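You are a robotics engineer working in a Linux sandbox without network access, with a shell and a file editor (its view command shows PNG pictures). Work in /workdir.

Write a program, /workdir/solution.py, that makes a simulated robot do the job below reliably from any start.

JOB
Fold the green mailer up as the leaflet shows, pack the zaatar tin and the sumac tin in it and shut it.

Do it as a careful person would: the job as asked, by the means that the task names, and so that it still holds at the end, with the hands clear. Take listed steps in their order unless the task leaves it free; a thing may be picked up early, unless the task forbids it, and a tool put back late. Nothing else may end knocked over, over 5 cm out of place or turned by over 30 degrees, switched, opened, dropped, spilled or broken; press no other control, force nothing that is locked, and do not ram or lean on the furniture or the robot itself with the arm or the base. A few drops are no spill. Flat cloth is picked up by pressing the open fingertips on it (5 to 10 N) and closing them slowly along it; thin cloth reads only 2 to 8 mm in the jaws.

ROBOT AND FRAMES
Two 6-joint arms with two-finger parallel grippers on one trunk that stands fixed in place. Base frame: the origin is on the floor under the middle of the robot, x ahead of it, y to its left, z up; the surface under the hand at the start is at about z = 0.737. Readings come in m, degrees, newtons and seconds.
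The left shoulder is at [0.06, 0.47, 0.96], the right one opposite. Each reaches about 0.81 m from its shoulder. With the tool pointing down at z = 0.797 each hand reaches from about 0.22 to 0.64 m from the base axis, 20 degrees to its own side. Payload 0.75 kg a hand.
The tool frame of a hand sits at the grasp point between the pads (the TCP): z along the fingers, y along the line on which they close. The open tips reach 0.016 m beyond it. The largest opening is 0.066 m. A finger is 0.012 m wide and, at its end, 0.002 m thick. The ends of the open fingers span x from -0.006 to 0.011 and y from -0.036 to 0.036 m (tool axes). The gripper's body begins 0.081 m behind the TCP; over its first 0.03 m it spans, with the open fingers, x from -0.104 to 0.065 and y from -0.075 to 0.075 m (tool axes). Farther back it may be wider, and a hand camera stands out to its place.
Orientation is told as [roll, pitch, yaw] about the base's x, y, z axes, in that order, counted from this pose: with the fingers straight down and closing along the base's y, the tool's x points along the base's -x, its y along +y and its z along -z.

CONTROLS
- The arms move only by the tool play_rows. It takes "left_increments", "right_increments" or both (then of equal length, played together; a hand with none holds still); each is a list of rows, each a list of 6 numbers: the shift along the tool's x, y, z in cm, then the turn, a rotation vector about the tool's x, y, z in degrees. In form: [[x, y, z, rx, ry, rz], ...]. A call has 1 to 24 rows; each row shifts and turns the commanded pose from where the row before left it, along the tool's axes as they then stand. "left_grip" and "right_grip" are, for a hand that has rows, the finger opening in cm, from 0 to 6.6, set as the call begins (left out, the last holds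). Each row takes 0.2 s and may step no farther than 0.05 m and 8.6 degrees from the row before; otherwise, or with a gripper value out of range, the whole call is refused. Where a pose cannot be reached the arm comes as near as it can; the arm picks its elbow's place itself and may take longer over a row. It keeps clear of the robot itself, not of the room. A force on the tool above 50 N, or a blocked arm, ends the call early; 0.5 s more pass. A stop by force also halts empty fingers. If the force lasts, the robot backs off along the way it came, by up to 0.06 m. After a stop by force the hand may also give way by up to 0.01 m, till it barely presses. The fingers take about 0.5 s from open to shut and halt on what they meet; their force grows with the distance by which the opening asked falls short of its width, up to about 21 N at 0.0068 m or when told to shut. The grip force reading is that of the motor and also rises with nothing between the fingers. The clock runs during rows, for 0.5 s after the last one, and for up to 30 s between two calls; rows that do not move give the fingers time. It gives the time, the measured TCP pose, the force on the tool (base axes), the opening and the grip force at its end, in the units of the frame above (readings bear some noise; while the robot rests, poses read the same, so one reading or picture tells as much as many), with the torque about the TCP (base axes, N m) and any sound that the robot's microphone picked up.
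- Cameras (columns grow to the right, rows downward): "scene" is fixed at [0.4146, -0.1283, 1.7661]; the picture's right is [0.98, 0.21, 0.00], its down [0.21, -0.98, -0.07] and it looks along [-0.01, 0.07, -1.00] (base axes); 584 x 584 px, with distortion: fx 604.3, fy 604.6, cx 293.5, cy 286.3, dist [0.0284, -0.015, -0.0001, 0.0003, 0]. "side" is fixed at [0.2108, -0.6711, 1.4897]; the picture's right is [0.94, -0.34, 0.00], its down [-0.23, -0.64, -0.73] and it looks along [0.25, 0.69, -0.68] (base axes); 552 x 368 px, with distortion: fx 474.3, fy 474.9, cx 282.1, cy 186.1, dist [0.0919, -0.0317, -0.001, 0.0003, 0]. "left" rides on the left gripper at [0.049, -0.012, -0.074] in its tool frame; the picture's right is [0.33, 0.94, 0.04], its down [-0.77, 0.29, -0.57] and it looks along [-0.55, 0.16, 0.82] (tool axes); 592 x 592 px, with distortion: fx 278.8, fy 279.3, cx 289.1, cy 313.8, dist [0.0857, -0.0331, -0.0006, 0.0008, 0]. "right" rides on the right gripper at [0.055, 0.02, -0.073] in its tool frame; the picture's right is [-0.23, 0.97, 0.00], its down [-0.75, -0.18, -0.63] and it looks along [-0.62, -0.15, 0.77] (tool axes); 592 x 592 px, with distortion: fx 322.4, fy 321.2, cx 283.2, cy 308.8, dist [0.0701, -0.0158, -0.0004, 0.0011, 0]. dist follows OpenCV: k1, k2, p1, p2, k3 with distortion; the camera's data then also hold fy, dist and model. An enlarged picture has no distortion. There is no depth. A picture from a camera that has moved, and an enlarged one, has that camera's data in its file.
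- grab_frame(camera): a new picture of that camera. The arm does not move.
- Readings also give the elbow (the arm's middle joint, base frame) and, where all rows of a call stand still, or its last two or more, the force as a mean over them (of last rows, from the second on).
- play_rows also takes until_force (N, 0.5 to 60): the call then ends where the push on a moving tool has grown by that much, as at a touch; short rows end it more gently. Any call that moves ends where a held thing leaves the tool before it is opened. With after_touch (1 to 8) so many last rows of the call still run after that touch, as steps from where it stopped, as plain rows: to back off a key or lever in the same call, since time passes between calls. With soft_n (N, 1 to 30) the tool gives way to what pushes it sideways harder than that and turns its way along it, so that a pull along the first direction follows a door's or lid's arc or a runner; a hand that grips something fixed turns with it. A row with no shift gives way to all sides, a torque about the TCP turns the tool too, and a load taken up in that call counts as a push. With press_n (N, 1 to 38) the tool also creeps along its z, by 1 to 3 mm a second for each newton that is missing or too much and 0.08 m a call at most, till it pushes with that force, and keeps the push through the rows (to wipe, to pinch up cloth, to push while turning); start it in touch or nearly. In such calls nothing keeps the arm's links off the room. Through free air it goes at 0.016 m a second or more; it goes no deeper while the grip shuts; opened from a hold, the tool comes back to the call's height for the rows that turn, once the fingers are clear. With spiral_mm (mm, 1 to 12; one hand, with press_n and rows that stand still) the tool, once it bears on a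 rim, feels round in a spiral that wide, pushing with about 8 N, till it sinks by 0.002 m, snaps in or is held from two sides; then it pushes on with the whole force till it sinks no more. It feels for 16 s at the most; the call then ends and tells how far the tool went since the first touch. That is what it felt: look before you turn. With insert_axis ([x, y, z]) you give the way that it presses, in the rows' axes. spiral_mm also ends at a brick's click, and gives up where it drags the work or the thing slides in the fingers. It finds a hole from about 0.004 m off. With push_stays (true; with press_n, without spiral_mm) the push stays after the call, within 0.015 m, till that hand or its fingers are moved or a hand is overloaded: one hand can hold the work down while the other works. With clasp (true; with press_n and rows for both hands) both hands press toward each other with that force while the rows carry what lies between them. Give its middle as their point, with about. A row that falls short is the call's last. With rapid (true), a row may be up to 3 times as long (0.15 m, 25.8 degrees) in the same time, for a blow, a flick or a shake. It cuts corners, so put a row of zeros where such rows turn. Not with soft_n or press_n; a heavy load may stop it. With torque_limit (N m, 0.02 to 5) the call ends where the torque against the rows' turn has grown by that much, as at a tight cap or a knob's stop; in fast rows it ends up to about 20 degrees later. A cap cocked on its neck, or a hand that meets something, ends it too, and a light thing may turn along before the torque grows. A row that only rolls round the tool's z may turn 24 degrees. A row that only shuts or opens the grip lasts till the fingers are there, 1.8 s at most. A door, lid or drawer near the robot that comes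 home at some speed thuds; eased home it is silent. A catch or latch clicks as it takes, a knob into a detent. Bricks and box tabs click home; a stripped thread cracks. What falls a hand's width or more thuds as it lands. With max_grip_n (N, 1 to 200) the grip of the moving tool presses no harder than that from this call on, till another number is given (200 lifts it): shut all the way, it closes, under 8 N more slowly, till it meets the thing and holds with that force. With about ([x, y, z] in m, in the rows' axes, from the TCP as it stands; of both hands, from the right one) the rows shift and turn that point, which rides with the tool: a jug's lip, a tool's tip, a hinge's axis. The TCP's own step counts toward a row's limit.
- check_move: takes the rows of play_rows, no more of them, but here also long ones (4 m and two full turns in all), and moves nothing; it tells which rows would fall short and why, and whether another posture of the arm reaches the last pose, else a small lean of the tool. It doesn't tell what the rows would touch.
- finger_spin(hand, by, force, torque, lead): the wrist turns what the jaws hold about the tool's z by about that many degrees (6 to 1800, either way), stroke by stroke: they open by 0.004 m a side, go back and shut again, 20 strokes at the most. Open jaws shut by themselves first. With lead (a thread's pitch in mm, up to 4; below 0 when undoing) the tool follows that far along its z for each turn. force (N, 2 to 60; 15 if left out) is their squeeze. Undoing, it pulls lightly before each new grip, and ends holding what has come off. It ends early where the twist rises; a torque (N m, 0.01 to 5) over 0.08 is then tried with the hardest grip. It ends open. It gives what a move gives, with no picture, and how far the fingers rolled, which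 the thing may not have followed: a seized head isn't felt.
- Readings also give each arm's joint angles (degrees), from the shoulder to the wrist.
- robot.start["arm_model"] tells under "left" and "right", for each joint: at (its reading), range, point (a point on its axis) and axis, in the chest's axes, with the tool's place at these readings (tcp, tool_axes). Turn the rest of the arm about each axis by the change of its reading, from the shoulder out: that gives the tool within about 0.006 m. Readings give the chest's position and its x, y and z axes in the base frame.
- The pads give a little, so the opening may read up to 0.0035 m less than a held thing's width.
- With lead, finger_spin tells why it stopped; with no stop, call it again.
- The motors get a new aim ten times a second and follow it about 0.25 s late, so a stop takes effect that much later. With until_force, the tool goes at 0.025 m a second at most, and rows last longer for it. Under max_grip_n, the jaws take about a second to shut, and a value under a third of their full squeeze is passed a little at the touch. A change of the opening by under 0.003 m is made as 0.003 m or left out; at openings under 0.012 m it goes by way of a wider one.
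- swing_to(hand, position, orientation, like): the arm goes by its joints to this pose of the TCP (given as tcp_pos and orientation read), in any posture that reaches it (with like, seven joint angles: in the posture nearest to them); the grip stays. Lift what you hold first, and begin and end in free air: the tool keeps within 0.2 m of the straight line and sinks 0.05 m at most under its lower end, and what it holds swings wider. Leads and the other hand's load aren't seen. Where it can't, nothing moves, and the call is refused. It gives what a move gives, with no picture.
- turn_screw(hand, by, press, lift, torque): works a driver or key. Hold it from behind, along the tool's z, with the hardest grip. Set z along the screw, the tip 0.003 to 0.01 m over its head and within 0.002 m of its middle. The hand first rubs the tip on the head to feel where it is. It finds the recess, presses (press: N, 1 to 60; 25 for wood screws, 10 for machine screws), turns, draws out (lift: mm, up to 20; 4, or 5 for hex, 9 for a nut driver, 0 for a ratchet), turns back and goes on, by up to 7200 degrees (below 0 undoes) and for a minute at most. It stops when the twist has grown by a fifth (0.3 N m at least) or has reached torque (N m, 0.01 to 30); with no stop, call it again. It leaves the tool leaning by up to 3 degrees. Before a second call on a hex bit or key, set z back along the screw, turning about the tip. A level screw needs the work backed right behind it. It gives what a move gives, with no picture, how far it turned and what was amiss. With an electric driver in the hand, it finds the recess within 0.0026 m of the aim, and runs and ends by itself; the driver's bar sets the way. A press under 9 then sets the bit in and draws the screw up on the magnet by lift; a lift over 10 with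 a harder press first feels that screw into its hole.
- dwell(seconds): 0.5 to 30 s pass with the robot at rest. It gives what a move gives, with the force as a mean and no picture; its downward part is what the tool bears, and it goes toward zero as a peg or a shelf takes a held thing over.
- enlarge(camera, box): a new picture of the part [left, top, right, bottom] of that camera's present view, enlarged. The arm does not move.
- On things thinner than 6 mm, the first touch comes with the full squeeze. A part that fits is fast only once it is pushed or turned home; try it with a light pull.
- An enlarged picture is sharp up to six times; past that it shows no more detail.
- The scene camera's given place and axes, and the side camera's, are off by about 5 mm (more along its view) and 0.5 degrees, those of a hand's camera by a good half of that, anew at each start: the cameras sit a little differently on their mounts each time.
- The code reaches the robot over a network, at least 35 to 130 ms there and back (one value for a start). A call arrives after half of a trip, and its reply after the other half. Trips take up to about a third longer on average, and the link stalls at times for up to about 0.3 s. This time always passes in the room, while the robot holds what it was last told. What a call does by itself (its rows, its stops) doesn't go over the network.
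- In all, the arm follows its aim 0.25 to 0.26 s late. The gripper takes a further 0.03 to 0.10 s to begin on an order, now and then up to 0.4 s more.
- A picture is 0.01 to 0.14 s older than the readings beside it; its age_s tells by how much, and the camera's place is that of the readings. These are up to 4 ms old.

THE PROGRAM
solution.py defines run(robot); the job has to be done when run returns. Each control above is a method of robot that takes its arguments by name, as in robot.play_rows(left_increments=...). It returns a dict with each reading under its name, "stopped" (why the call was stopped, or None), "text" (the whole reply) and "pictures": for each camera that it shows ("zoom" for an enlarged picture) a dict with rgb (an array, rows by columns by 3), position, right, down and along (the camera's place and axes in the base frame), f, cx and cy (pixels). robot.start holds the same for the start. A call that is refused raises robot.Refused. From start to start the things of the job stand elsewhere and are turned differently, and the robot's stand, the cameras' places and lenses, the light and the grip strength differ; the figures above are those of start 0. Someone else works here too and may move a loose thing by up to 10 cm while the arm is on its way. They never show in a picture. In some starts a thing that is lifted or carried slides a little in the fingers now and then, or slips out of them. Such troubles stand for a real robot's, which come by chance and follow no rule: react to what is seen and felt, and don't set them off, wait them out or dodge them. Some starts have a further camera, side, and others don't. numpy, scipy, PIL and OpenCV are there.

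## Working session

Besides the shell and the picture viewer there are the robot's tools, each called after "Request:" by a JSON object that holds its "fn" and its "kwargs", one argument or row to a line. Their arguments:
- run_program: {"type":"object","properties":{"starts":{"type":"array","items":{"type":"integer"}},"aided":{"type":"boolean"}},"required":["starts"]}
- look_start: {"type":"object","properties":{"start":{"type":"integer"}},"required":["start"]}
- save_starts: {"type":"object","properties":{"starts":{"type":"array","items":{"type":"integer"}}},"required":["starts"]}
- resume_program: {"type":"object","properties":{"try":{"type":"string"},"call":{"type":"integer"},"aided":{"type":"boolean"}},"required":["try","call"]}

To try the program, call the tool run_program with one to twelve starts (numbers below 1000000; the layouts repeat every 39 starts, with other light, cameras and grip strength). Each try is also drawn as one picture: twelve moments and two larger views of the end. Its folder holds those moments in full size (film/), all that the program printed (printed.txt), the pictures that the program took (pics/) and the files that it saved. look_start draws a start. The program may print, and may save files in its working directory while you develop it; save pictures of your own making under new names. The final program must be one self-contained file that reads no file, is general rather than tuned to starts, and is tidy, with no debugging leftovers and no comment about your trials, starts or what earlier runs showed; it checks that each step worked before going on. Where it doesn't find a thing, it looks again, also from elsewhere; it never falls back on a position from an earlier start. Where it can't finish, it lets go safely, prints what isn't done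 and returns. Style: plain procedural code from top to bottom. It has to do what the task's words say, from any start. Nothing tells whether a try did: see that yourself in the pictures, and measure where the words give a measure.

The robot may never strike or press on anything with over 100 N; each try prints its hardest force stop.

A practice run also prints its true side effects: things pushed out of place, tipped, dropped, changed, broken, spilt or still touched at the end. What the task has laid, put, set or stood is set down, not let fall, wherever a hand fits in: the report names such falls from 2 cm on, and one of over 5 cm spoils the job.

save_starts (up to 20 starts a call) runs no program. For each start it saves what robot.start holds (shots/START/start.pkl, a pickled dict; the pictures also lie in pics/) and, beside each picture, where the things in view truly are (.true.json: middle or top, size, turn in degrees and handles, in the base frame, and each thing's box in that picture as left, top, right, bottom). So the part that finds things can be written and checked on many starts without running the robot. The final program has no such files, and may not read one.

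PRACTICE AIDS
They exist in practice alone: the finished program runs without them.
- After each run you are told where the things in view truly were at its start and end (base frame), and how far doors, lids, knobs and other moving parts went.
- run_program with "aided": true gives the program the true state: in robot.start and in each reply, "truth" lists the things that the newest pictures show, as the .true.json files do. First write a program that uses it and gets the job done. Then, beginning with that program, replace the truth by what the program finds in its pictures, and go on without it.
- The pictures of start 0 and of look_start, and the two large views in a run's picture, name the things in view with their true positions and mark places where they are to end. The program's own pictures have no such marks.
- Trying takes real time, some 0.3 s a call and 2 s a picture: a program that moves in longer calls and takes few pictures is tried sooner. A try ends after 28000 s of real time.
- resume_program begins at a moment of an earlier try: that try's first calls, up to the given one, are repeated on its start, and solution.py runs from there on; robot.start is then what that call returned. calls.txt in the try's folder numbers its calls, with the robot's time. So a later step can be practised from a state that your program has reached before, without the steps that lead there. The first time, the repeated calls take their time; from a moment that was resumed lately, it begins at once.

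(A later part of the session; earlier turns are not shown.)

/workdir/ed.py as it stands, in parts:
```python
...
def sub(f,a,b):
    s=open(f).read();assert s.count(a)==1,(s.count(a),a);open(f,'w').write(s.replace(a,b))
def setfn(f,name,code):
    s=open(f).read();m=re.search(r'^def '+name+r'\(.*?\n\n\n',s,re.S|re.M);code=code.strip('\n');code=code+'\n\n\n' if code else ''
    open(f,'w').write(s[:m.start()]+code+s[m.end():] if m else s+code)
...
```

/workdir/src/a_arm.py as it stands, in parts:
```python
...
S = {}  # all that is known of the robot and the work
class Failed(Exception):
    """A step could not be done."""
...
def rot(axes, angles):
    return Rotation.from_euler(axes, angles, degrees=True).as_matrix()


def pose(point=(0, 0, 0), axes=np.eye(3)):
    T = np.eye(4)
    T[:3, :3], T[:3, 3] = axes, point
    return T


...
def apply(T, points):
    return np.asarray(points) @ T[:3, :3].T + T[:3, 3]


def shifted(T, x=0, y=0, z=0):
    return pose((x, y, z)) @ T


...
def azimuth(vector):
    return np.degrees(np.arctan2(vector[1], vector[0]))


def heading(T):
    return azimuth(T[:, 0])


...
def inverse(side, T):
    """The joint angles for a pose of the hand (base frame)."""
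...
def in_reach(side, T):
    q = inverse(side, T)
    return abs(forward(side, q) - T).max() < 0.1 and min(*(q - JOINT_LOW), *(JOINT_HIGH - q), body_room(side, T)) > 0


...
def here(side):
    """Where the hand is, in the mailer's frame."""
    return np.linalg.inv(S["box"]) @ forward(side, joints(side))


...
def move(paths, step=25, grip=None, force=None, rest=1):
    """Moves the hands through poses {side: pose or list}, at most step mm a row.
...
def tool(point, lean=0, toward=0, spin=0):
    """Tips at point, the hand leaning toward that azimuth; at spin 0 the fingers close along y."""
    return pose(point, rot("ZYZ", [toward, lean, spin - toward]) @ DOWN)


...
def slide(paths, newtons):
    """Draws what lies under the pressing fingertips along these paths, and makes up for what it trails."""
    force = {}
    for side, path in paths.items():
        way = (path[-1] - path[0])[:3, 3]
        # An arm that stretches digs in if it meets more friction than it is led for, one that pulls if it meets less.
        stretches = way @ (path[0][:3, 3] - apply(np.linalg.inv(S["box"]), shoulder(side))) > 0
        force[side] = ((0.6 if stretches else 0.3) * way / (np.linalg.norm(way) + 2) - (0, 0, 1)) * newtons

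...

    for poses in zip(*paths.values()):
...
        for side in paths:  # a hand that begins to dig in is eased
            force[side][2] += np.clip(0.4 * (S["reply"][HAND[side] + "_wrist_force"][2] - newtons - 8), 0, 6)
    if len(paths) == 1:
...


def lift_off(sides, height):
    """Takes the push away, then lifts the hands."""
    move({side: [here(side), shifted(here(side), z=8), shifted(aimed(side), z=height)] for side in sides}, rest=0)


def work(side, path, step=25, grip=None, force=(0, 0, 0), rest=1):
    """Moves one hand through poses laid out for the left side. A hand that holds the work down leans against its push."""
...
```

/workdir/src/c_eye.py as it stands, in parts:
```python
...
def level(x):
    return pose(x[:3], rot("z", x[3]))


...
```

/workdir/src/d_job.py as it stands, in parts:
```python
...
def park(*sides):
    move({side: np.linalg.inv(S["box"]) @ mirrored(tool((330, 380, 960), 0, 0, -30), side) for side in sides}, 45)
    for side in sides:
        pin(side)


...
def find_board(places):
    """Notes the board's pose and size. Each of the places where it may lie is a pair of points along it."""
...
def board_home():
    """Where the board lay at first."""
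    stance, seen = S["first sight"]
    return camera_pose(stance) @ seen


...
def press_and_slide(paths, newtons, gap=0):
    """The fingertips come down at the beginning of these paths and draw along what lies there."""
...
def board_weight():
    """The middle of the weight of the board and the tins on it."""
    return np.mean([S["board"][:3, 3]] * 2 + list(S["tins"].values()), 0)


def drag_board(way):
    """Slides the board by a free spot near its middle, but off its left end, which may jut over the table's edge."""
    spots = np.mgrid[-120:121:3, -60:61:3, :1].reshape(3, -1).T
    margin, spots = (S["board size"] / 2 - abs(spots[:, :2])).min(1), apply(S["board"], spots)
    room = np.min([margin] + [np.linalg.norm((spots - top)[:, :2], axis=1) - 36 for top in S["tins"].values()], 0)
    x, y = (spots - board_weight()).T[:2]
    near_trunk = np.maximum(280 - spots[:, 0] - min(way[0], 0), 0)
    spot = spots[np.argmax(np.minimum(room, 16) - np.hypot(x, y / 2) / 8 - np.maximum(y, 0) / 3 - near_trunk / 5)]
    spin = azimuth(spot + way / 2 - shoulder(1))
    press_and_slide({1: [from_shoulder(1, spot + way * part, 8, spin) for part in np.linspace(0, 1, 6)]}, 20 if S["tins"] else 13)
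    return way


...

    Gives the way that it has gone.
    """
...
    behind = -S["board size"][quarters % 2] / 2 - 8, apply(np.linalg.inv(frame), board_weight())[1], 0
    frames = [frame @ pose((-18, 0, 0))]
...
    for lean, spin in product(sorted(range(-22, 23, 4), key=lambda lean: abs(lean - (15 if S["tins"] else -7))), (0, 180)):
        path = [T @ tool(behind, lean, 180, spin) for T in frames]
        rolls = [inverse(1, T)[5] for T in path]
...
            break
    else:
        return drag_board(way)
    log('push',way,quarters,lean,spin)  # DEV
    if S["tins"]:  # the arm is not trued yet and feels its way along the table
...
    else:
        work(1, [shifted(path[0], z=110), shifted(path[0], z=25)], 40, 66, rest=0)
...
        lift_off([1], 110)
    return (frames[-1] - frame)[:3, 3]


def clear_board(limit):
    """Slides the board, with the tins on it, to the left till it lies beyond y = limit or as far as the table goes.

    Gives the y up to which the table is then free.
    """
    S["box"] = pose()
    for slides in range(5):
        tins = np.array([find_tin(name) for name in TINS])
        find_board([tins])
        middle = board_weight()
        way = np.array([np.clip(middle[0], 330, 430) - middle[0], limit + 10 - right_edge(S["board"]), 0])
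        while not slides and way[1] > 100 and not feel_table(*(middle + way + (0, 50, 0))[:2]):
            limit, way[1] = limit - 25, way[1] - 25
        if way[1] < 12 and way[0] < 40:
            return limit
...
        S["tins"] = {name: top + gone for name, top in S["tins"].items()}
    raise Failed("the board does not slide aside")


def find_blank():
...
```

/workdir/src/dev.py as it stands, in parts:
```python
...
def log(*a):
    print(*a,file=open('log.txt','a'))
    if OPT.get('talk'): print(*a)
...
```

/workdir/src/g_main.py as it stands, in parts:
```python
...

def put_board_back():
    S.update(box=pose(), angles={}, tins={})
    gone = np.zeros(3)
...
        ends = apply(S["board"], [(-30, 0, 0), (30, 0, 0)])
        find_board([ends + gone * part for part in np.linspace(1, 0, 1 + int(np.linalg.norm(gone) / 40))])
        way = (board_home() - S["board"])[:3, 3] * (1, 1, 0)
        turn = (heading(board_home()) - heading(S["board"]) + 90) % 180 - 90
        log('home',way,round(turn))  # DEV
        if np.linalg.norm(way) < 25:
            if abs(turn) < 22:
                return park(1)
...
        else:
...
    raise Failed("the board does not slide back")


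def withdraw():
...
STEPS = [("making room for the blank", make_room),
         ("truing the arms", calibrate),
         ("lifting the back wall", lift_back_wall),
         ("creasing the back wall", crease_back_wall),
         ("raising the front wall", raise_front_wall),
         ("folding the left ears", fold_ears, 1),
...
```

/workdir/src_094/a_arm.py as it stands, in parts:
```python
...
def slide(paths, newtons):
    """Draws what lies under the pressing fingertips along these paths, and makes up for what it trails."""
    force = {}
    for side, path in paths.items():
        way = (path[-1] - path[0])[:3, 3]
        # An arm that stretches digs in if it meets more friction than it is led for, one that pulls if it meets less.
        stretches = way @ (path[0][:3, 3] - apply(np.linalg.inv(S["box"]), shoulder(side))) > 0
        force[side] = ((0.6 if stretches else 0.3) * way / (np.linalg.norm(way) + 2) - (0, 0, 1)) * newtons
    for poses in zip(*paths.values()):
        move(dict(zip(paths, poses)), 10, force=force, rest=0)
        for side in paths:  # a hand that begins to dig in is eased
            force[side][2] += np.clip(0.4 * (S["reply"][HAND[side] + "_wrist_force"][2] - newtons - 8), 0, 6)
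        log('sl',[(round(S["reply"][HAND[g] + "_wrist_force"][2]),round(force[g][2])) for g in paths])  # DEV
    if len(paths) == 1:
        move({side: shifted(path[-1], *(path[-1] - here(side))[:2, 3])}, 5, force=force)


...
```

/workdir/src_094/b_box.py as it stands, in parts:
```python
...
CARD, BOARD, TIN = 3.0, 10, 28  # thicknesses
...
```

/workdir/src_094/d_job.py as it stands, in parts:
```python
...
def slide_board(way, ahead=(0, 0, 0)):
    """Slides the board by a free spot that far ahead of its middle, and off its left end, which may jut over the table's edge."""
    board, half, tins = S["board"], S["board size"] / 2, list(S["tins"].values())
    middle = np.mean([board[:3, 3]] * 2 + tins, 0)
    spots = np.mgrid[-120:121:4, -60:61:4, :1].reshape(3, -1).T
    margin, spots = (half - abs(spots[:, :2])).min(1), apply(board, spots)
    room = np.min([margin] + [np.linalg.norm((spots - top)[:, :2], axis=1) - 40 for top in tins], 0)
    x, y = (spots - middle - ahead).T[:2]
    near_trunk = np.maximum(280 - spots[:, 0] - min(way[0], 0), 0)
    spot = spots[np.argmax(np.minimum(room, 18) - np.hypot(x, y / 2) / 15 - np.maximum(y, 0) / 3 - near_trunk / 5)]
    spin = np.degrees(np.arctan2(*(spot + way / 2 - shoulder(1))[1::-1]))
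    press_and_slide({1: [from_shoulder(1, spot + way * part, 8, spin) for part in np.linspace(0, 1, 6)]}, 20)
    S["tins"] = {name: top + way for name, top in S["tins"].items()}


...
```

Request:
{"fn": "run_program", "kwargs": {
  "starts": [3,19,20,22,23,24,33,38]
}}

```text
start 3: the program ran to its end; ended at 112 s after 144 calls; force stops 0; side effects: tin board was pushed out of place; picture: runs/100_start3/film.png
truly, at the start (base frame, m): green mailer middle [0.335, -0.135, 0.743], turned -94.0 degrees; zaatar tin middle [0.399, 0.18, 0.765], turned 32.0 degrees; green mailer inside top [0.339, -0.135, 0.744], turned -94.0 degrees; sumac tin middle [0.464, 0.149, 0.765], turned 82.0 degrees; green mailer right back ear middle [0.411, -0.257, 0.743], turned to 0.0 degrees (shut 90.0, open 0.0); green mailer back wall middle [0.422, -0.142, 0.743], turned to -0.0 degrees (shut 90.0, open 0.0); green mailer right outer wall middle [0.326, -0.256, 0.743], turned to -0.0 degrees (shut 90.0, open 0.0); green mailer right lid wing middle [0.5, -0.25, 0.743], turned to 0.0 degrees (shut 90.0, open 0.0); green mailer right wall top middle [0.324, -0.286, 0.743], turned to 0.0 degrees (shut 90.0, open 0.0); green mailer right inner wall middle [0.321, -0.317, 0.743], turned to 0.0 degrees (shut 90.0, open 0.0); green mailer lid middle [0.506, -0.148, 0.743], turned to -0.0 degrees (shut 90.0, open 0.0); green mailer left inner wall middle [0.349, 0.047, 0.743], turned to 0.0 degrees (shut 90.0, open 0.0); green mailer right front ear middle [0.241, -0.244, 0.743], turned to -0.0 degrees (shut 90.0, open 0.0); green mailer left wall top middle [0.347, 0.016, 0.743], turned to 0.0 degrees (shut 90.0, open 0.0); narrow beech board middle [0.435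, 0.166, 0.747], turned 59.0 degrees; green mailer front wall middle [0.249, -0.128, 0.743], turned to 0.0 degrees (shut 90.0, open 0.0)
truly, at the end (base frame, m): green mailer middle [0.335, -0.135, 0.743], turned -94.0 degrees; zaatar tin middle [0.389, 0.333, 0.765], turned 32.0 degrees; green mailer inside top [0.339, -0.135, 0.744], turned -94.0 degrees; sumac tin middle [0.454, 0.302, 0.765], turned 81.0 degrees; narrow beech board middle [0.424, 0.32, 0.747], turned 58.0 degrees; green mailer right inner wall middle [0.321, -0.317, 0.743], turned to 0.0 degrees (shut 90.0, open 0.0); green mailer right wall top middle [0.324, -0.286, 0.743], turned to 0.0 degrees (shut 90.0, open 0.0); green mailer right outer wall middle [0.326, -0.256, 0.743], turned to -0.0 degrees (shut 90.0, open 0.0); green mailer right back ear middle [0.411, -0.257, 0.743], turned to 0.0 degrees (shut 90.0, open 0.0); green mailer right front ear middle [0.241, -0.244, 0.743], turned to -0.0 degrees (shut 90.0, open 0.0); green mailer right lid wing middle [0.5, -0.25, 0.743], turned to 0.0 degrees (shut 90.0, open 0.0); green mailer back wall middle [0.422, -0.142, 0.743], turned to -0.0 degrees (shut 90.0, open 0.0); green mailer front wall middle [0.249, -0.128, 0.743], turned to 0.0 degrees (shut 90.0, open 0.0); green mailer left inner wall middle [0.349, 0.047, 0.743], turned to 0.0 degrees (shut 90.0, open 0.0); green mailer lid middle [0.506, -0.148, 0.743], turned to -0.0 degrees (shut 90.0, open 0.0); green mailer left wall top middle [0.347, 0.016, 0.743], turned to 0.0 degrees (shut 90.0, open 0.0)
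truly, parts that move: green mailer right back ear turns from 90 (shut) to 0 (open) degrees: 0 at the start, 0 to 0 on the way, 0 at the end; green mailer back wall turns from 90 (shut) to 0 (open) degrees: -0 at the start, -0 to -0 on the way, -0 at the end; green mailer right outer wall turns from 90 (shut) to 0 (open) degrees: -0 at the start, -0 to -0 on the way, -0 at the end; green mailer right lid wing turns from 90 (shut) to 0 (open) degrees: 0 at the start, 0 to 0 on the way, 0 at the end; green mailer right wall top turns from 90 (shut) to 0 (open) degrees: 0 at the start, 0 to 0 on the way, 0 at the end; green mailer right inner wall turns from 90 (shut) to 0 (open) degrees: 0 at the start, 0 to 0 on the way, 0 at the end; green mailer lid turns from 90 (shut) to 0 (open) degrees: -0 at the start, -0 to -0 on the way, -0 at the end; green mailer left inner wall turns from 90 (shut) to 0 (open) degrees: 0 at the start, 0 to 0 on the way, 0 at the end
limit 203
blank [ 336.8 -133.1] -4 0.86|board [436.8 165.2] -32 [220. 110.] 1.0|table [744.7 742.8 742.7 742.6] True|push [ -4.1 149.7 0. ] 1 14 0|slid Le[-2,1,0]F[-6,3,4]|board [512.1 288.1] -32 [220. 109.] 1.0|push [-82.1 24.6 0. ] 2 -10 0|slid Le[-2,1,0]F[-9,4,5]|board [425.8 319.1] -32 [220. 109.] 1.0

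start 19: the program ran to its end; ended at 82 s after 101 calls; force stops 1, the hardest at 65 N; side effects: tin board was pushed out of place; paper towels is still touched; picture: runs/100_start19/film.png
truly, at the start (base frame, m): green mailer middle [0.377, -0.246, 0.743], turned -88.0 degrees; zaatar tin middle [0.357, 0.044, 0.766], turned 69.0 degrees; green mailer inside top [0.381, -0.246, 0.745], turned -88.0 degrees; sumac tin middle [0.46, 0.023, 0.766], turned 129.0 degrees; green mailer right outer wall middle [0.381, -0.367, 0.743], turned to -0.0 degrees (shut 90.0, open 0.0); green mailer right wall top middle [0.382, -0.398, 0.743], turned to 0.0 degrees (shut 90.0, open 0.0); green mailer right inner wall middle [0.384, -0.428, 0.743], turned to 0.0 degrees (shut 90.0, open 0.0); green mailer right back ear middle [0.466, -0.359, 0.743], turned to 0.0 degrees (shut 90.0, open 0.0); green mailer right front ear middle [0.296, -0.365, 0.743], turned to -0.0 degrees (shut 90.0, open 0.0); green mailer back wall middle [0.464, -0.243, 0.743], turned to -0.0 degrees (shut 90.0, open 0.0); green mailer right lid wing middle [0.554, -0.342, 0.743], turned to 0.0 degrees (shut 90.0, open 0.0); green mailer left inner wall middle [0.37, -0.064, 0.743], turned to 0.0 degrees (shut 90.0, open 0.0); green mailer front wall middle [0.291, -0.249, 0.743], turned to 0.0 degrees (shut 90.0, open 0.0); green mailer left wall top middle [0.372, -0.094, 0.743], turned to 0.0 degrees (shut 90.0, open 0.0); green mailer left front ear middle [0.288, -0.133, 0.743], turned to -0.0 degrees (shut 90.0, open 0.0); narrow beech board middle [0.433, 0.036, 0.747], turned -88.0 degrees
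truly, at the end (base frame, m): green mailer middle [0.377, -0.244, 0.743], turned -88.0 degrees; zaatar tin middle [0.407, 0.309, 0.766], turned 34.0 degrees; green mailer inside top [0.381, -0.243, 0.745], turned -88.0 degrees; sumac tin middle [0.511, 0.235, 0.766], turned 94.0 degrees; kitchen roll middle [0.68, 0.247, 0.857], turned -74.0 degrees; narrow beech board middle [0.465, 0.259, 0.747], turned -123.0 degrees; green mailer right front ear middle [0.296, -0.362, 0.743], turned to 0.0 degrees (shut 90.0, open 0.0); green mailer right outer wall middle [0.381, -0.365, 0.743], turned to 0.0 degrees (shut 90.0, open 0.0); green mailer right wall top middle [0.382, -0.395, 0.743], turned to -0.0 degrees (shut 90.0, open 0.0); green mailer right inner wall middle [0.383, -0.426, 0.743], turned to -0.0 degrees (shut 90.0, open 0.0); dish soap middle [0.794, 0.094, 0.825], turned -45.0 degrees; green mailer right back ear middle [0.466, -0.356, 0.743], turned to 0.0 degrees (shut 90.0, open 0.0); green mailer front wall middle [0.291, -0.247, 0.743], turned to 0.0 degrees (shut 90.0, open 0.0); green mailer back wall middle [0.463, -0.241, 0.743], turned to -0.0 degrees (shut 90.0, open 0.0); green mailer right lid wing middle [0.553, -0.34, 0.743], turned to 0.0 degrees (shut 90.0, open 0.0); green mailer left front ear middle [0.288, -0.131, 0.743], turned to 0.0 degrees (shut 90.0, open 0.0)
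truly, parts that move: green mailer right outer wall turns from 90 (shut) to 0 (open) degrees: -0 at the start, -0 to -0 on the way, 0 at the end; green mailer right wall top turns from 90 (shut) to 0 (open) degrees: 0 at the start, 0 to 0 on the way, -0 at the end; green mailer right inner wall turns from 90 (shut) to 0 (open) degrees: 0 at the start, 0 to 0 on the way, -0 at the end; green mailer right back ear turns from 90 (shut) to 0 (open) degrees: 0 at the start, 0 to 0 on the way, 0 at the end; green mailer right front ear turns from 90 (shut) to 0 (open) degrees: -0 at the start, -0 to -0 on the way, 0 at the end; green mailer back wall turns from 90 (shut) to 0 (open) degrees: -0 at the start, -0 to 0.1 on the way, -0 at the end; green mailer right lid wing turns from 90 (shut) to 0 (open) degrees: 0 at the start, 0 to 0 on the way, 0 at the end; green mailer left inner wall turns from 90 (shut) to 0 (open) degrees: 0 at the start, 0 to 0 on the way, 0 at the end
FAIL t 82.0 stopped in row 4 (left hand): the force on the tool passed its limit at 65 N (the readings are from after the  only_board:1942 clear_board:979 slide_board:956 press_and_slide:894

start 20: the program ran to its end; ended at 57 s after 67 calls; force stops 0; side effects: tin board was pushed out of place; picture: runs/100_start20/film.png
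truly, at the start (base frame, m): green mailer middle [0.361, -0.073, 0.735], turned -74.0 degrees; zaatar tin middle [0.333, 0.196, 0.759], turned -164.0 degrees; green mailer inside top [0.365, -0.072, 0.737], turned -74.0 degrees; sumac tin middle [0.404, 0.236, 0.759], turned -119.0 degrees; green mailer front wall middle [0.278, -0.097, 0.735], turned to 0.0 degrees (shut 90.0, open 0.0); narrow beech board middle [0.379, 0.214, 0.739], turned -80.0 degrees; green mailer back wall middle [0.444, -0.048, 0.735], turned to -0.0 degrees (shut 90.0, open 0.0); green mailer right outer wall middle [0.395, -0.189, 0.735], turned to -0.0 degrees (shut 90.0, open 0.0); green mailer right front ear middle [0.312, -0.208, 0.735], turned to -0.0 degrees (shut 90.0, open 0.0); green mailer left outer wall middle [0.327, 0.043, 0.735], turned to -0.0 degrees (shut 90.0, open 0.0); green mailer left front ear middle [0.247, 0.015, 0.735], turned to -0.0 degrees (shut 90.0, open 0.0); green mailer right wall top middle [0.404, -0.219, 0.735], turned to 0.0 degrees (shut 90.0, open 0.0); green mailer right back ear middle [0.476, -0.16, 0.735], turned to 0.0 degrees (shut 90.0, open 0.0); green mailer left wall top middle [0.319, 0.073, 0.735], turned to 0.0 degrees (shut 90.0, open 0.0); green mailer left back ear middle [0.41, 0.062, 0.735], turned to 0.0 degrees (shut 90.0, open 0.0); green mailer left inner wall middle [0.31, 0.102, 0.735], turned to 0.0 degrees (shut 90.0, open 0.0)
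truly, at the end (base frame, m): green mailer middle [0.359, -0.066, 0.735], turned -74.0 degrees; zaatar tin middle [0.319, 0.273, 0.759], turned -163.0 degrees; green mailer inside top [0.363, -0.064, 0.737], turned -74.0 degrees; sumac tin middle [0.389, 0.313, 0.759], turned -118.0 degrees; narrow beech board middle [0.365, 0.291, 0.739], turned -79.0 degrees; green mailer left inner wall middle [0.309, 0.109, 0.735], turned to 0.0 degrees (shut 90.0, open 0.0); green mailer right inner wall middle [0.41, -0.241, 0.735], turned to 0.0 degrees (shut 90.0, open 0.0); green mailer right wall top middle [0.401, -0.211, 0.735], turned to 0.0 degrees (shut 90.0, open 0.0); green mailer right front ear middle [0.309, -0.201, 0.735], turned to 0.0 degrees (shut 90.0, open 0.0); green mailer left wall top middle [0.317, 0.08, 0.735], turned to -0.0 degrees (shut 90.0, open 0.0); green mailer left back ear middle [0.409, 0.069, 0.735], turned to 0.0 degrees (shut 90.0, open 0.0); green mailer right outer wall middle [0.393, -0.182, 0.735], turned to 0.0 degrees (shut 90.0, open 0.0); green mailer left outer wall middle [0.326, 0.051, 0.735], turned to -0.0 degrees (shut 90.0, open 0.0); green mailer left lid wing middle [0.497, 0.081, 0.735], turned to 0.0 degrees (shut 90.0, open 0.0); lunch carrier frame middle [0.585, 0.435, 0.815], turned -32.0 degrees; green mailer right back ear middle [0.473, -0.153, 0.735], turned to 0.0 degrees (shut 90.0, open 0.0)
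truly, parts that move: green mailer front wall turns from 90 (shut) to 0 (open) degrees: 0 at the start, 0 to 0 on the way, 0 at the end; green mailer back wall turns from 90 (shut) to 0 (open) degrees: -0 at the start, -0 to -0 on the way, -0 at the end; green mailer right outer wall turns from 90 (shut) to 0 (open) degrees: -0 at the start, -0 to -0 on the way, 0 at the end; green mailer right front ear turns from 90 (shut) to 0 (open) degrees: -0 at the start, -0 to -0 on the way, 0 at the end; green mailer left outer wall turns from 90 (shut) to 0 (open) degrees: -0 at the start, -0 to -0 on the way, -0 at the end; green mailer left front ear turns from 90 (shut) to 0 (open) degrees: -0 at the start, -0 to -0 on the way, -0 at the end; green mailer right wall top turns from 90 (shut) to 0 (open) degrees: 0 at the start, 0 to 0 on the way, 0 at the end; green mailer right back ear turns from 90 (shut) to 0 (open) degrees: 0 at the start, 0 to 0 on the way, 0 at the end
limit 203
blank [361.4 -74. ] 16 0.92|board [369.8 206. ] 12 [196. 114.] 0.95|push [ 0. 80.3 0. ] 1 14 0|slid Le[-1,0,-2]F[6,-7,-6]|board [357.1 283.6] 12 [196. 113.] 0.93

start 22: the program ran to its end; ended at 74 s after 97 calls; force stops 0; side effects: tin board was pushed out of place; picture: runs/100_start22/film.png
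truly, at the start (base frame, m): green mailer middle [0.337, -0.294, 0.742], turned -96.0 degrees; zaatar tin middle [0.349, -0.023, 0.765], turned 43.0 degrees; green mailer inside top [0.341, -0.294, 0.744], turned -96.0 degrees; sumac tin middle [0.458, -0.005, 0.765], turned -46.0 degrees; green mailer left inner wall middle [0.354, -0.112, 0.742], turned to 0.0 degrees (shut 90.0, open 0.0); narrow beech board middle [0.416, 0.007, 0.746], turned -79.0 degrees; green mailer left wall top middle [0.351, -0.143, 0.742], turned to 0.0 degrees (shut 90.0, open 0.0); green mailer left front ear middle [0.263, -0.17, 0.742], turned to -0.0 degrees (shut 90.0, open 0.0); green mailer left outer wall middle [0.348, -0.173, 0.742], turned to -0.0 degrees (shut 90.0, open 0.0); green mailer right back ear middle [0.41, -0.417, 0.742], turned to 0.0 degrees (shut 90.0, open 0.0); green mailer right wall top middle [0.322, -0.445, 0.742], turned to 0.0 degrees (shut 90.0, open 0.0); green mailer right outer wall middle [0.325, -0.414, 0.742], turned to -0.0 degrees (shut 90.0, open 0.0); green mailer right inner wall middle [0.319, -0.475, 0.742], turned to 0.0 degrees (shut 90.0, open 0.0); green mailer left back ear middle [0.433, -0.187, 0.742], turned to 0.0 degrees (shut 90.0, open 0.0); green mailer right lid wing middle [0.499, -0.412, 0.742], turned to 0.0 degrees (shut 90.0, open 0.0); green mailer right front ear middle [0.241, -0.401, 0.742], turned to -0.0 degrees (shut 90.0, open 0.0)
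truly, at the end (base frame, m): green mailer middle [0.337, -0.294, 0.742], turned -96.0 degrees; zaatar tin middle [0.346, 0.242, 0.765], turned 49.0 degrees; green mailer inside top [0.341, -0.294, 0.744], turned -96.0 degrees; sumac tin middle [0.446, 0.283, 0.765], turned -41.0 degrees; narrow beech board middle [0.41, 0.278, 0.746], turned -74.0 degrees; green mailer right outer wall middle [0.325, -0.414, 0.742], turned to -0.0 degrees (shut 90.0, open 0.0); green mailer right wall top middle [0.322, -0.445, 0.742], turned to 0.0 degrees (shut 90.0, open 0.0); green mailer right back ear middle [0.41, -0.417, 0.742], turned to 0.0 degrees (shut 90.0, open 0.0); green mailer right front ear middle [0.241, -0.401, 0.742], turned to -0.0 degrees (shut 90.0, open 0.0); green mailer right inner wall middle [0.319, -0.475, 0.742], turned to 0.0 degrees (shut 90.0, open 0.0); green mailer back wall middle [0.423, -0.302, 0.742], turned to -0.0 degrees (shut 90.0, open 0.0); green mailer front wall middle [0.251, -0.285, 0.742], turned to 0.0 degrees (shut 90.0, open 0.0); green mailer right lid wing middle [0.499, -0.412, 0.742], turned to 0.0 degrees (shut 90.0, open 0.0); green mailer lid middle [0.507, -0.31, 0.742], turned to -0.0 degrees (shut 90.0, open 0.0); green mailer left outer wall middle [0.348, -0.173, 0.742], turned to -0.0 degrees (shut 90.0, open 0.0); green mailer left back ear middle [0.433, -0.187, 0.742], turned to 0.0 degrees (shut 90.0, open 0.0)
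truly, parts that move: green mailer left inner wall turns from 90 (shut) to 0 (open) degrees: 0 at the start, 0 to 0 on the way, 0 at the end; green mailer left wall top turns from 90 (shut) to 0 (open) degrees: 0 at the start, 0 to 0 on the way, 0 at the end; green mailer left front ear turns from 90 (shut) to 0 (open) degrees: -0 at the start, -0 to -0 on the way, -0 at the end; green mailer left outer wall turns from 90 (shut) to 0 (open) degrees: -0 at the start, -0 to -0 on the way, -0 at the end; green mailer right back ear turns from 90 (shut) to 0 (open) degrees: 0 at the start, 0 to 0 on the way, 0 at the end; green mailer right wall top turns from 90 (shut) to 0 (open) degrees: 0 at the start, 0 to 0 on the way, 0 at the end; green mailer right outer wall turns from 90 (shut) to 0 (open) degrees: -0 at the start, -0 to -0 on the way, -0 at the end; green mailer right inner wall turns from 90 (shut) to 0 (open) degrees: 0 at the start, 0 to 0 on the way, 0 at the end
limit 190.8268201275351
blank [ 330.6 -292.2] -5 0.74|board [431. 5.3] 10 [219. 108.] 0.79|table [745.1 743.1 742.2 742.1] True|push [ 0. 268.8 0. ] 1 -22 0|slid Le[0,-1,2]F[3,-3,9]|board [427.2 283.7] 15 [217. 110.] 0.93

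start 23: the program ran to its end; ended at 101 s after 144 calls; force stops 0; side effects: tin board was pushed out of place; picture: runs/100_start23/film.png
truly, at the start (base frame, m): green mailer middle [0.267, -0.259, 0.739], turned -118.0 degrees; zaatar tin middle [0.306, 0.048, 0.762], turned -79.0 degrees; green mailer inside top [0.27, -0.261, 0.741], turned -118.0 degrees; sumac tin middle [0.377, 0.065, 0.762], turned 155.0 degrees; narrow beech board middle [0.351, 0.053, 0.743], turned 120.0 degrees; green mailer left inner wall middle [0.352, -0.098, 0.739], turned to 0.0 degrees (shut 90.0, open 0.0); green mailer left front ear middle [0.246, -0.117, 0.739], turned to -0.0 degrees (shut 90.0, open 0.0); green mailer right lid wing middle [0.372, -0.43, 0.739], turned to 0.0 degrees (shut 90.0, open 0.0); green mailer right back ear middle [0.288, -0.402, 0.739], turned to 0.0 degrees (shut 90.0, open 0.0); green mailer left wall top middle [0.338, -0.125, 0.739], turned to 0.0 degrees (shut 90.0, open 0.0); green mailer left outer wall middle [0.323, -0.152, 0.739], turned to -0.0 degrees (shut 90.0, open 0.0); green mailer lid middle [0.418, -0.34, 0.739], turned to -0.0 degrees (shut 90.0, open 0.0); green mailer back wall middle [0.343, -0.3, 0.739], turned to -0.0 degrees (shut 90.0, open 0.0); green mailer right outer wall middle [0.21, -0.366, 0.739], turned to -0.0 degrees (shut 90.0, open 0.0); green mailer right wall top middle [0.196, -0.393, 0.739], turned to 0.0 degrees (shut 90.0, open 0.0); green mailer right inner wall middle [0.181, -0.42, 0.739], turned to 0.0 degrees (shut 90.0, open 0.0)
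truly, at the end (base frame, m): green mailer middle [0.267, -0.259, 0.739], turned -118.0 degrees; zaatar tin middle [0.286, 0.3, 0.762], turned -78.0 degrees; green mailer inside top [0.27, -0.261, 0.741], turned -118.0 degrees; sumac tin middle [0.356, 0.319, 0.762], turned 156.0 degrees; narrow beech board middle [0.33, 0.307, 0.743], turned 122.0 degrees; green mailer right back ear middle [0.288, -0.402, 0.739], turned to 0.0 degrees (shut 90.0, open 0.0); green mailer right lid wing middle [0.372, -0.43, 0.739], turned to 0.0 degrees (shut 90.0, open 0.0); green mailer back wall middle [0.343, -0.3, 0.739], turned to -0.0 degrees (shut 90.0, open 0.0); green mailer lid middle [0.418, -0.34, 0.739], turned to -0.0 degrees (shut 90.0, open 0.0); green mailer right outer wall middle [0.21, -0.366, 0.739], turned to -0.0 degrees (shut 90.0, open 0.0); green mailer right wall top middle [0.196, -0.393, 0.739], turned to 0.0 degrees (shut 90.0, open 0.0); green mailer tuck flap middle [0.49, -0.378, 0.739], turned to -0.0 degrees (shut 90.0, open 0.0); green mailer right inner wall middle [0.181, -0.42, 0.739], turned to 0.0 degrees (shut 90.0, open 0.0); green mailer left lid wing middle [0.467, -0.25, 0.739], turned to 0.0 degrees (shut 90.0, open 0.0); green mailer left back ear middle [0.396, -0.197, 0.739], turned to 0.0 degrees (shut 90.0, open 0.0); green mailer front wall middle [0.191, -0.219, 0.739], turned to 0.0 degrees (shut 90.0, open 0.0)
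truly, parts that move: green mailer left inner wall turns from 90 (shut) to 0 (open) degrees: 0 at the start, 0 to 0 on the way, 0 at the end; green mailer left front ear turns from 90 (shut) to 0 (open) degrees: -0 at the start, -0 to -0 on the way, -0 at the end; green mailer right lid wing turns from 90 (shut) to 0 (open) degrees: 0 at the start, 0 to 0 on the way, 0 at the end; green mailer right back ear turns from 90 (shut) to 0 (open) degrees: 0 at the start, 0 to 0 on the way, 0 at the end; green mailer left wall top turns from 90 (shut) to 0 (open) degrees: 0 at the start, 0 to 0 on the way, 0 at the end; green mailer left outer wall turns from 90 (shut) to 0 (open) degrees: -0 at the start, -0 to -0 on the way, -0 at the end; green mailer lid turns from 90 (shut) to 0 (open) degrees: -0 at the start, -0 to -0 on the way, -0 at the end; green mailer back wall turns from 90 (shut) to 0 (open) degrees: -0 at the start, -0 to -0 on the way, -0 at the end
limit 203
blank [ 254.8 -256.6] -28 0.67|board [356.5 61.9] 29 [212. 104.] 0.96|table [739.4 737.7 737.6 737.5] True|push [ 0. 251.1 0. ] 1 2 180|sinks [np.float64(3.9)]|slid Le[2,3,-1]F[5,-4,-4]|board [285. 315.4] 29 [215. 106.] 0.99|slid Le[13,8,0]F[7,-3,0]|board [331.6 316.9] 30 [215. 106.] 1.0

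start 24: the program ran to its end; ended at 41 s after 61 calls; force stops 0; side effects: tin board was pushed out of place; picture: runs/100_start24/film.png
truly, at the start (base frame, m): green mailer middle [0.341, -0.036, 0.748], turned -39.0 degrees; zaatar tin middle [0.26, 0.318, 0.771], turned -7.0 degrees; green mailer inside top [0.343, -0.033, 0.75], turned -39.0 degrees; sumac tin middle [0.225, 0.217, 0.771], turned 160.0 degrees; spray bottle middle [0.479, 0.541, 0.881], turned 80.0 degrees; green mailer front wall middle [0.287, -0.104, 0.748], turned to 0.0 degrees (shut 90.0, open 0.0); green mailer left front ear middle [0.197, -0.03, 0.748], turned to -0.0 degrees (shut 90.0, open 0.0); green mailer left outer wall middle [0.246, 0.039, 0.748], turned to -0.0 degrees (shut 90.0, open 0.0); narrow beech board middle [0.243, 0.253, 0.752], turned -25.0 degrees; green mailer left wall top middle [0.222, 0.059, 0.748], turned to 0.0 degrees (shut 90.0, open 0.0); green mailer left lid wing middle [0.369, 0.162, 0.748], turned to 0.0 degrees (shut 90.0, open 0.0); green mailer back wall middle [0.395, 0.031, 0.748], turned to -0.0 degrees (shut 90.0, open 0.0); green mailer right front ear middle [0.378, -0.175, 0.748], turned to -0.0 degrees (shut 90.0, open 0.0); green mailer tuck flap middle [0.499, 0.161, 0.748], turned to -0.0 degrees (shut 90.0, open 0.0); green mailer left inner wall middle [0.199, 0.078, 0.748], turned to 0.0 degrees (shut 90.0, open 0.0); green mailer right outer wall middle [0.435, -0.112, 0.748], turned to -0.0 degrees (shut 90.0, open 0.0)
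truly, at the end (base frame, m): green mailer middle [0.341, -0.036, 0.748], turned -39.0 degrees; zaatar tin middle [0.35, 0.41, 0.771], turned -4.0 degrees; green mailer inside top [0.343, -0.033, 0.75], turned -39.0 degrees; sumac tin middle [0.32, 0.306, 0.771], turned 163.0 degrees; narrow beech board middle [0.336, 0.344, 0.752], turned -22.0 degrees; spray bottle middle [0.479, 0.541, 0.881], turned 80.0 degrees; green mailer left lid wing middle [0.369, 0.162, 0.748], turned to 0.0 degrees (shut 90.0, open 0.0); green mailer right front ear middle [0.378, -0.175, 0.748], turned to -0.0 degrees (shut 90.0, open 0.0); green mailer tuck flap middle [0.499, 0.161, 0.748], turned to -0.0 degrees (shut 90.0, open 0.0); green mailer left back ear middle [0.304, 0.103, 0.748], turned to 0.0 degrees (shut 90.0, open 0.0); green mailer lid middle [0.448, 0.097, 0.748], turned to -0.0 degrees (shut 90.0, open 0.0); green mailer right inner wall middle [0.483, -0.15, 0.748], turned to 0.0 degrees (shut 90.0, open 0.0); green mailer front wall middle [0.287, -0.104, 0.748], turned to 0.0 degrees (shut 90.0, open 0.0); green mailer right wall top middle [0.459, -0.131, 0.748], turned to 0.0 degrees (shut 90.0, open 0.0); green mailer right outer wall middle [0.435, -0.112, 0.748], turned to -0.0 degrees (shut 90.0, open 0.0); green mailer left inner wall middle [0.199, 0.078, 0.748], turned to 0.0 degrees (shut 90.0, open 0.0)
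truly, parts that move: green mailer front wall turns from 90 (shut) to 0 (open) degrees: 0 at the start, 0 to 0 on the way, 0 at the end; green mailer left front ear turns from 90 (shut) to 0 (open) degrees: -0 at the start, -0 to -0 on the way, -0 at the end; green mailer left outer wall turns from 90 (shut) to 0 (open) degrees: -0 at the start, -0 to -0 on the way, -0 at the end; green mailer left wall top turns from 90 (shut) to 0 (open) degrees: 0 at the start, 0 to 0 on the way, 0 at the end; green mailer left lid wing turns from 90 (shut) to 0 (open) degrees: 0 at the start, 0 to 0 on the way, 0 at the end; green mailer back wall turns from 90 (shut) to 0 (open) degrees: -0 at the start, -0 to -0 on the way, -0 at the end; green mailer right front ear turns from 90 (shut) to 0 (open) degrees: -0 at the start, -0 to -0 on the way, -0 at the end; green mailer tuck flap turns from 90 (shut) to 0 (open) degrees: -0 at the start, -0 to -0 on the way, -0 at the end
limit 203
blank [339. -22.7] 52 0.89|board [238.3 247.9] 68 [219. 114.] 0.72|slid Le[9,13,0]F[6,-5,4]|board [334.4 334.8] 69 [221. 115.] 0.83

start 33: the program ran to its end; ended at 71 s after 91 calls; force stops 0; side effects: tin board was pushed out of place; picture: runs/100_start33/film.png
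truly, at the start (base frame, m): green mailer middle [0.305, -0.34, 0.747], turned -100.0 degrees; zaatar tin middle [0.368, 0.038, 0.771], turned 174.0 degrees; green mailer inside top [0.309, -0.341, 0.748], turned -100.0 degrees; sumac tin middle [0.367, -0.05, 0.771], turned -137.0 degrees; narrow beech board middle [0.377, -0.019, 0.751], turned 164.0 degrees; green mailer left inner wall middle [0.337, -0.161, 0.747], turned to 0.0 degrees (shut 90.0, open 0.0); green mailer left wall top middle [0.332, -0.191, 0.747], turned to 0.0 degrees (shut 90.0, open 0.0); green mailer left front ear middle [0.241, -0.211, 0.747], turned to -0.0 degrees (shut 90.0, open 0.0); green mailer left outer wall middle [0.326, -0.221, 0.747], turned to -0.0 degrees (shut 90.0, open 0.0); green mailer right outer wall middle [0.284, -0.459, 0.747], turned to -0.0 degrees (shut 90.0, open 0.0); green mailer right wall top middle [0.278, -0.49, 0.747], turned to 0.0 degrees (shut 90.0, open 0.0); green mailer right back ear middle [0.368, -0.469, 0.747], turned to 0.0 degrees (shut 90.0, open 0.0); green mailer right inner wall middle [0.273, -0.519, 0.747], turned to 0.0 degrees (shut 90.0, open 0.0); green mailer right front ear middle [0.201, -0.439, 0.747], turned to -0.0 degrees (shut 90.0, open 0.0); green mailer left back ear middle [0.409, -0.241, 0.747], turned to 0.0 degrees (shut 90.0, open 0.0); green mailer back wall middle [0.39, -0.355, 0.747], turned to -0.0 degrees (shut 90.0, open 0.0)
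truly, at the end (base frame, m): green mailer middle [0.305, -0.34, 0.747], turned -100.0 degrees; zaatar tin middle [0.366, 0.319, 0.771], turned 180.0 degrees; green mailer inside top [0.309, -0.341, 0.748], turned -100.0 degrees; sumac tin middle [0.374, 0.231, 0.771], turned -131.0 degrees; narrow beech board middle [0.38, 0.264, 0.751], turned 170.0 degrees; green mailer back wall middle [0.39, -0.355, 0.747], turned to -0.0 degrees (shut 90.0, open 0.0); green mailer right outer wall middle [0.284, -0.459, 0.747], turned to -0.0 degrees (shut 90.0, open 0.0); green mailer right back ear middle [0.368, -0.469, 0.747], turned to 0.0 degrees (shut 90.0, open 0.0); green mailer front wall middle [0.22, -0.325, 0.747], turned to 0.0 degrees (shut 90.0, open 0.0); green mailer right wall top middle [0.278, -0.49, 0.747], turned to 0.0 degrees (shut 90.0, open 0.0); green mailer lid middle [0.474, -0.37, 0.747], turned to -0.0 degrees (shut 90.0, open 0.0); green mailer right front ear middle [0.201, -0.439, 0.747], turned to -0.0 degrees (shut 90.0, open 0.0); green mailer right inner wall middle [0.273, -0.519, 0.747], turned to 0.0 degrees (shut 90.0, open 0.0); green mailer left outer wall middle [0.326, -0.221, 0.747], turned to -0.0 degrees (shut 90.0, open 0.0); green mailer right lid wing middle [0.457, -0.471, 0.747], turned to 0.0 degrees (shut 90.0, open 0.0); green mailer left back ear middle [0.409, -0.241, 0.747], turned to 0.0 degrees (shut 90.0, open 0.0)
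truly, parts that move: green mailer left inner wall turns from 90 (shut) to 0 (open) degrees: 0 at the start, 0 to 0 on the way, 0 at the end; green mailer left wall top turns from 90 (shut) to 0 (open) degrees: 0 at the start, 0 to 0 on the way, 0 at the end; green mailer left front ear turns from 90 (shut) to 0 (open) degrees: -0 at the start, -0 to -0 on the way, -0 at the end; green mailer left outer wall turns from 90 (shut) to 0 (open) degrees: -0 at the start, -0 to -0 on the way, -0 at the end; green mailer right outer wall turns from 90 (shut) to 0 (open) degrees: -0 at the start, -0 to -0 on the way, -0 at the end; green mailer right wall top turns from 90 (shut) to 0 (open) degrees: 0 at the start, 0 to 0 on the way, 0 at the end; green mailer right back ear turns from 90 (shut) to 0 (open) degrees: 0 at the start, 0 to 0 on the way, 0 at the end; green mailer right inner wall turns from 90 (shut) to 0 (open) degrees: 0 at the start, 0 to 0 on the way, 0 at the end
limit 148.94626659671906
blank [ 305.8 -334.1] -10 0.67|board [381.8 -15.1] 74 [215. 108.] 0.83|table [748. 746.2 745.4 745.2] True|slid Le[-1,-6,2]F[4,-11,12]|board [382.5 272.8] 80 [215. 108.] 0.82

start 38: the program ran to its end; ended at 112 s after 152 calls; force stops 0; side effects: tin board was pushed out of place; picture: runs/100_start38/film.png
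truly, at the start (base frame, m): green mailer middle [0.322, -0.23, 0.735], turned -101.0 degrees; zaatar tin middle [0.296, 0.068, 0.757], turned -16.0 degrees; green mailer inside top [0.326, -0.231, 0.737], turned -101.0 degrees; sumac tin middle [0.404, 0.047, 0.757], turned 44.0 degrees; green mailer right lid wing middle [0.472, -0.364, 0.735], turned to 0.0 degrees (shut 90.0, open 0.0); green mailer right back ear middle [0.384, -0.36, 0.735], turned to 0.0 degrees (shut 90.0, open 0.0); narrow beech board middle [0.338, 0.054, 0.739], turned -102.0 degrees; green mailer lid middle [0.49, -0.263, 0.735], turned to -0.0 degrees (shut 90.0, open 0.0); green mailer left inner wall middle [0.357, -0.052, 0.735], turned to 0.0 degrees (shut 90.0, open 0.0); green mailer back wall middle [0.407, -0.247, 0.735], turned to -0.0 degrees (shut 90.0, open 0.0); mailer leaflet middle [0.683, -0.353, 0.867], turned -98.0 degrees; green mailer left wall top middle [0.351, -0.081, 0.735], turned to 0.0 degrees (shut 90.0, open 0.0); green mailer right outer wall middle [0.299, -0.349, 0.735], turned to -0.0 degrees (shut 90.0, open 0.0); green mailer tuck flap middle [0.57, -0.278, 0.735], turned to -0.0 degrees (shut 90.0, open 0.0); green mailer right wall top middle [0.293, -0.38, 0.735], turned to 0.0 degrees (shut 90.0, open 0.0); green mailer left outer wall middle [0.345, -0.112, 0.735], turned to -0.0 degrees (shut 90.0, open 0.0)
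truly, at the end (base frame, m): green mailer middle [0.321, -0.226, 0.736], turned -101.0 degrees; zaatar tin middle [0.365, 0.33, 0.757], turned -38.0 degrees; green mailer inside top [0.325, -0.227, 0.737], turned -101.0 degrees; sumac tin middle [0.457, 0.27, 0.757], turned 21.0 degrees; narrow beech board middle [0.4, 0.303, 0.739], turned -124.0 degrees; green mailer right wall top middle [0.292, -0.375, 0.736], turned to 0.0 degrees (shut 90.0, open 0.0); green mailer right inner wall middle [0.286, -0.405, 0.736], turned to -0.0 degrees (shut 90.0, open 0.0); green mailer right outer wall middle [0.298, -0.345, 0.736], turned to 0.0 degrees (shut 90.0, open 0.0); green mailer right back ear middle [0.383, -0.356, 0.736], turned to 0.0 degrees (shut 90.0, open 0.0); green mailer right front ear middle [0.215, -0.323, 0.736], turned to 0.0 degrees (shut 90.0, open 0.0); green mailer right lid wing middle [0.471, -0.36, 0.736], turned to 0.0 degrees (shut 90.0, open 0.0); green mailer back wall middle [0.406, -0.243, 0.736], turned to -0.0 degrees (shut 90.0, open 0.0); green mailer lid middle [0.49, -0.259, 0.736], turned to 0.0 degrees (shut 90.0, open 0.0); green mailer front wall middle [0.237, -0.209, 0.736], turned to 0.0 degrees (shut 90.0, open 0.0); green mailer tuck flap middle [0.569, -0.275, 0.736], turned to 0.0 degrees (shut 90.0, open 0.0); green mailer left back ear middle [0.427, -0.129, 0.736], turned to 0.0 degrees (shut 90.0, open 0.0)
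truly, parts that move: green mailer right lid wing turns from 90 (shut) to 0 (open) degrees: 0 at the start, 0 to 0 on the way, 0 at the end; green mailer right back ear turns from 90 (shut) to 0 (open) degrees: 0 at the start, 0 to 0 on the way, 0 at the end; green mailer lid turns from 90 (shut) to 0 (open) degrees: -0 at the start, -0 to -0 on the way, 0 at the end; green mailer left inner wall turns from 90 (shut) to 0 (open) degrees: 0 at the start, 0 to 0 on the way, 0 at the end; green mailer back wall turns from 90 (shut) to 0 (open) degrees: -0 at the start, -0 to -0 on the way, -0 at the end; green mailer left wall top turns from 90 (shut) to 0 (open) degrees: 0 at the start, 0 to 0 on the way, -0 at the end; green mailer right outer wall turns from 90 (shut) to 0 (open) degrees: -0 at the start, -0 to -0 on the way, 0 at the end; green mailer tuck flap turns from 90 (shut) to 0 (open) degrees: -0 at the start, -0 to -0 on the way, 0 at the end
limit 203
blank [ 312.1 -222.6] -11 0.89|board [340. 71.3] -15 [208. 101.] 1.0|table [734.4 733.1 733. 733. ] True|push [ 0. 223.7 0. ] 1 14 0|slid Le[-1,-1,0]F[4,-7,-4]|board [376.8 289.2] -34 [212. 103.] 1.0|push [ 0. 30.7 0. ] 1 14 0|slid Le[0,-1,0]F[2,-5,1]|board [394.3 316.2] -38 [212. 104.] 1.0
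```

```bash
cd /workdir
cat > tmp/e.py <<'EOF'
from ed import *
sub(A,'''    for poses in zip(*paths.values()):
        move(dict(zip(paths, poses)), 10, force=force, rest=0)
''','''
    def on_surface(side, T):
        return shifted(T, z=(here(side) - T)[2, 3])

    for poses in zip(*paths.values()):
        move({side: on_surface(side, T) for side, T in zip(paths, poses)}, 10, force=force, rest=0)
''')
sub(A,'''        move({side: shifted(path[-1], *(path[-1] - here(side))[:2, 3])}, 5, force=force)''','''        move({side: on_surface(side, shifted(path[-1], *(path[-1] - here(side))[:2, 3]))}, 5, force=force)''')
sub(D,'''for part in np.linspace(0, 1, 6)]}, 20)
    return way''','''for part in np.linspace(0, 1, 6)]}, 20 if S["tins"] else 13)
    return way''')
setfn(D,'slide_board','''
def push_board(way, turn=0):
    """Pushes the board with two fingers against the edge that suits this way, or drags it where they can't get there.

    Gives the way that it has gone.
    """
    quarters = round((azimuth(way) - heading(S["board"])) / 90)
    frame = S["board"] @ level((0, 0, -BOARD, 90 * quarters))
    far = np.linalg.norm(way) if S["tins"] else way @ frame[:3, 0]
    turn = np.clip(turn, -far / 8, far / 8)
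    behind = -S["board size"][quarters % 2] / 2 - 8, apply(np.linalg.inv(frame), board_weight())[1], 0
    frames = [frame @ pose((-18, 0, 0))]
    frames += [frame @ level((*rot("z", turn * part / 2)[:, 0] * far * part, turn * part)) for part in np.linspace(0, 1, 6)]
    for lean, spin in product(sorted(range(-22, 23, 4), key=lambda lean: abs(lean - (15 if S["tins"] else -7))), (0, 180)):
        path = [T @ tool(behind, lean, 180, spin) for T in frames]
        rolls = [inverse(1, T)[5] for T in path]
        if path[0][0, 3] < FAR - 70 and np.ptp(rolls) < 180 and all(in_reach(1, shifted(T, z=z)) for T in path for z in (-15, 110)):
            break
    else:
        return drag_board(way)
    log('push',way,quarters,lean,spin)  # DEV
    if S["tins"]:  # the arm is not trued yet and feels its way along the table
        press_and_slide({1: path}, 7, 56)
    else:
        work(1, [shifted(path[0], z=110), shifted(path[0], z=25)], 40, 66, rest=0)
        work(1, [shifted(T, z=3) for T in path], 10, force=frame[:3, 0])
        lift_off([1], 110)
    return (frames[-1] - frame)[:3, 3]
''')
sub(D,'''        gone = slide_board(np.maximum(way, (-np.inf, 0, 0)))
''','''        gone = push_board(way * (0, 1, 0)) if slides and way[1] >= 12 else drag_board(np.maximum(way, (-np.inf, 0, 0)))
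''')
setfn(G,'put_board_back','''
def put_board_back():
    S.update(box=pose(), angles={}, tins={})
    gone = np.zeros(3)
    for slides in range(6):
        ends = apply(S["board"], [(-30, 0, 0), (30, 0, 0)])
        find_board([ends + gone * part for part in np.linspace(1, 0, 1 + int(np.linalg.norm(gone) / 40))])
        way = (board_home() - S["board"])[:3, 3] * (1, 1, 0)
        turn = (heading(board_home()) - heading(S["board"]) + 90) % 180 - 90
        log('home',way,round(turn))  # DEV
        if np.linalg.norm(way) < 25:
            if abs(turn) < 22:
                return park(1)
            gone = drag_board(np.array([0, 100, 0]))  # it can be steered only over some way
        elif slides % 2 or abs(turn) > 15 or abs((azimuth(way) - heading(S["board"]) + 45) % 90 - 45) < 18:
            gone = push_board(way, turn)
        else:
            gone = drag_board(way)
    raise Failed("the board does not slide back")
''')
EOF
PYTHONPATH=. python tmp/e.py; cat > tmp/x.py <<'EOF'
def only_board():
    global drag_board
    real=drag_board
    def drag_board(way):
        global drag_board
        drag_board=real
        return real(way*[1,0.1,0])
    print('limit',clear_board(min(-35, find_blank()[1, 3] + 245) + 238))
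    print(*[re.sub(r' +|box\[.*?\]',' ',l.strip()) for l in open('log.txt')],sep='|')
STEPS[0]=('x',only_board)
EOF
sh b.sh "stop=1,last=0" tmp/x.py; grep -n "^FAR" src/c_eye.py
```

```text
3:FAR = 590  # x beyond which the hands have no work
```

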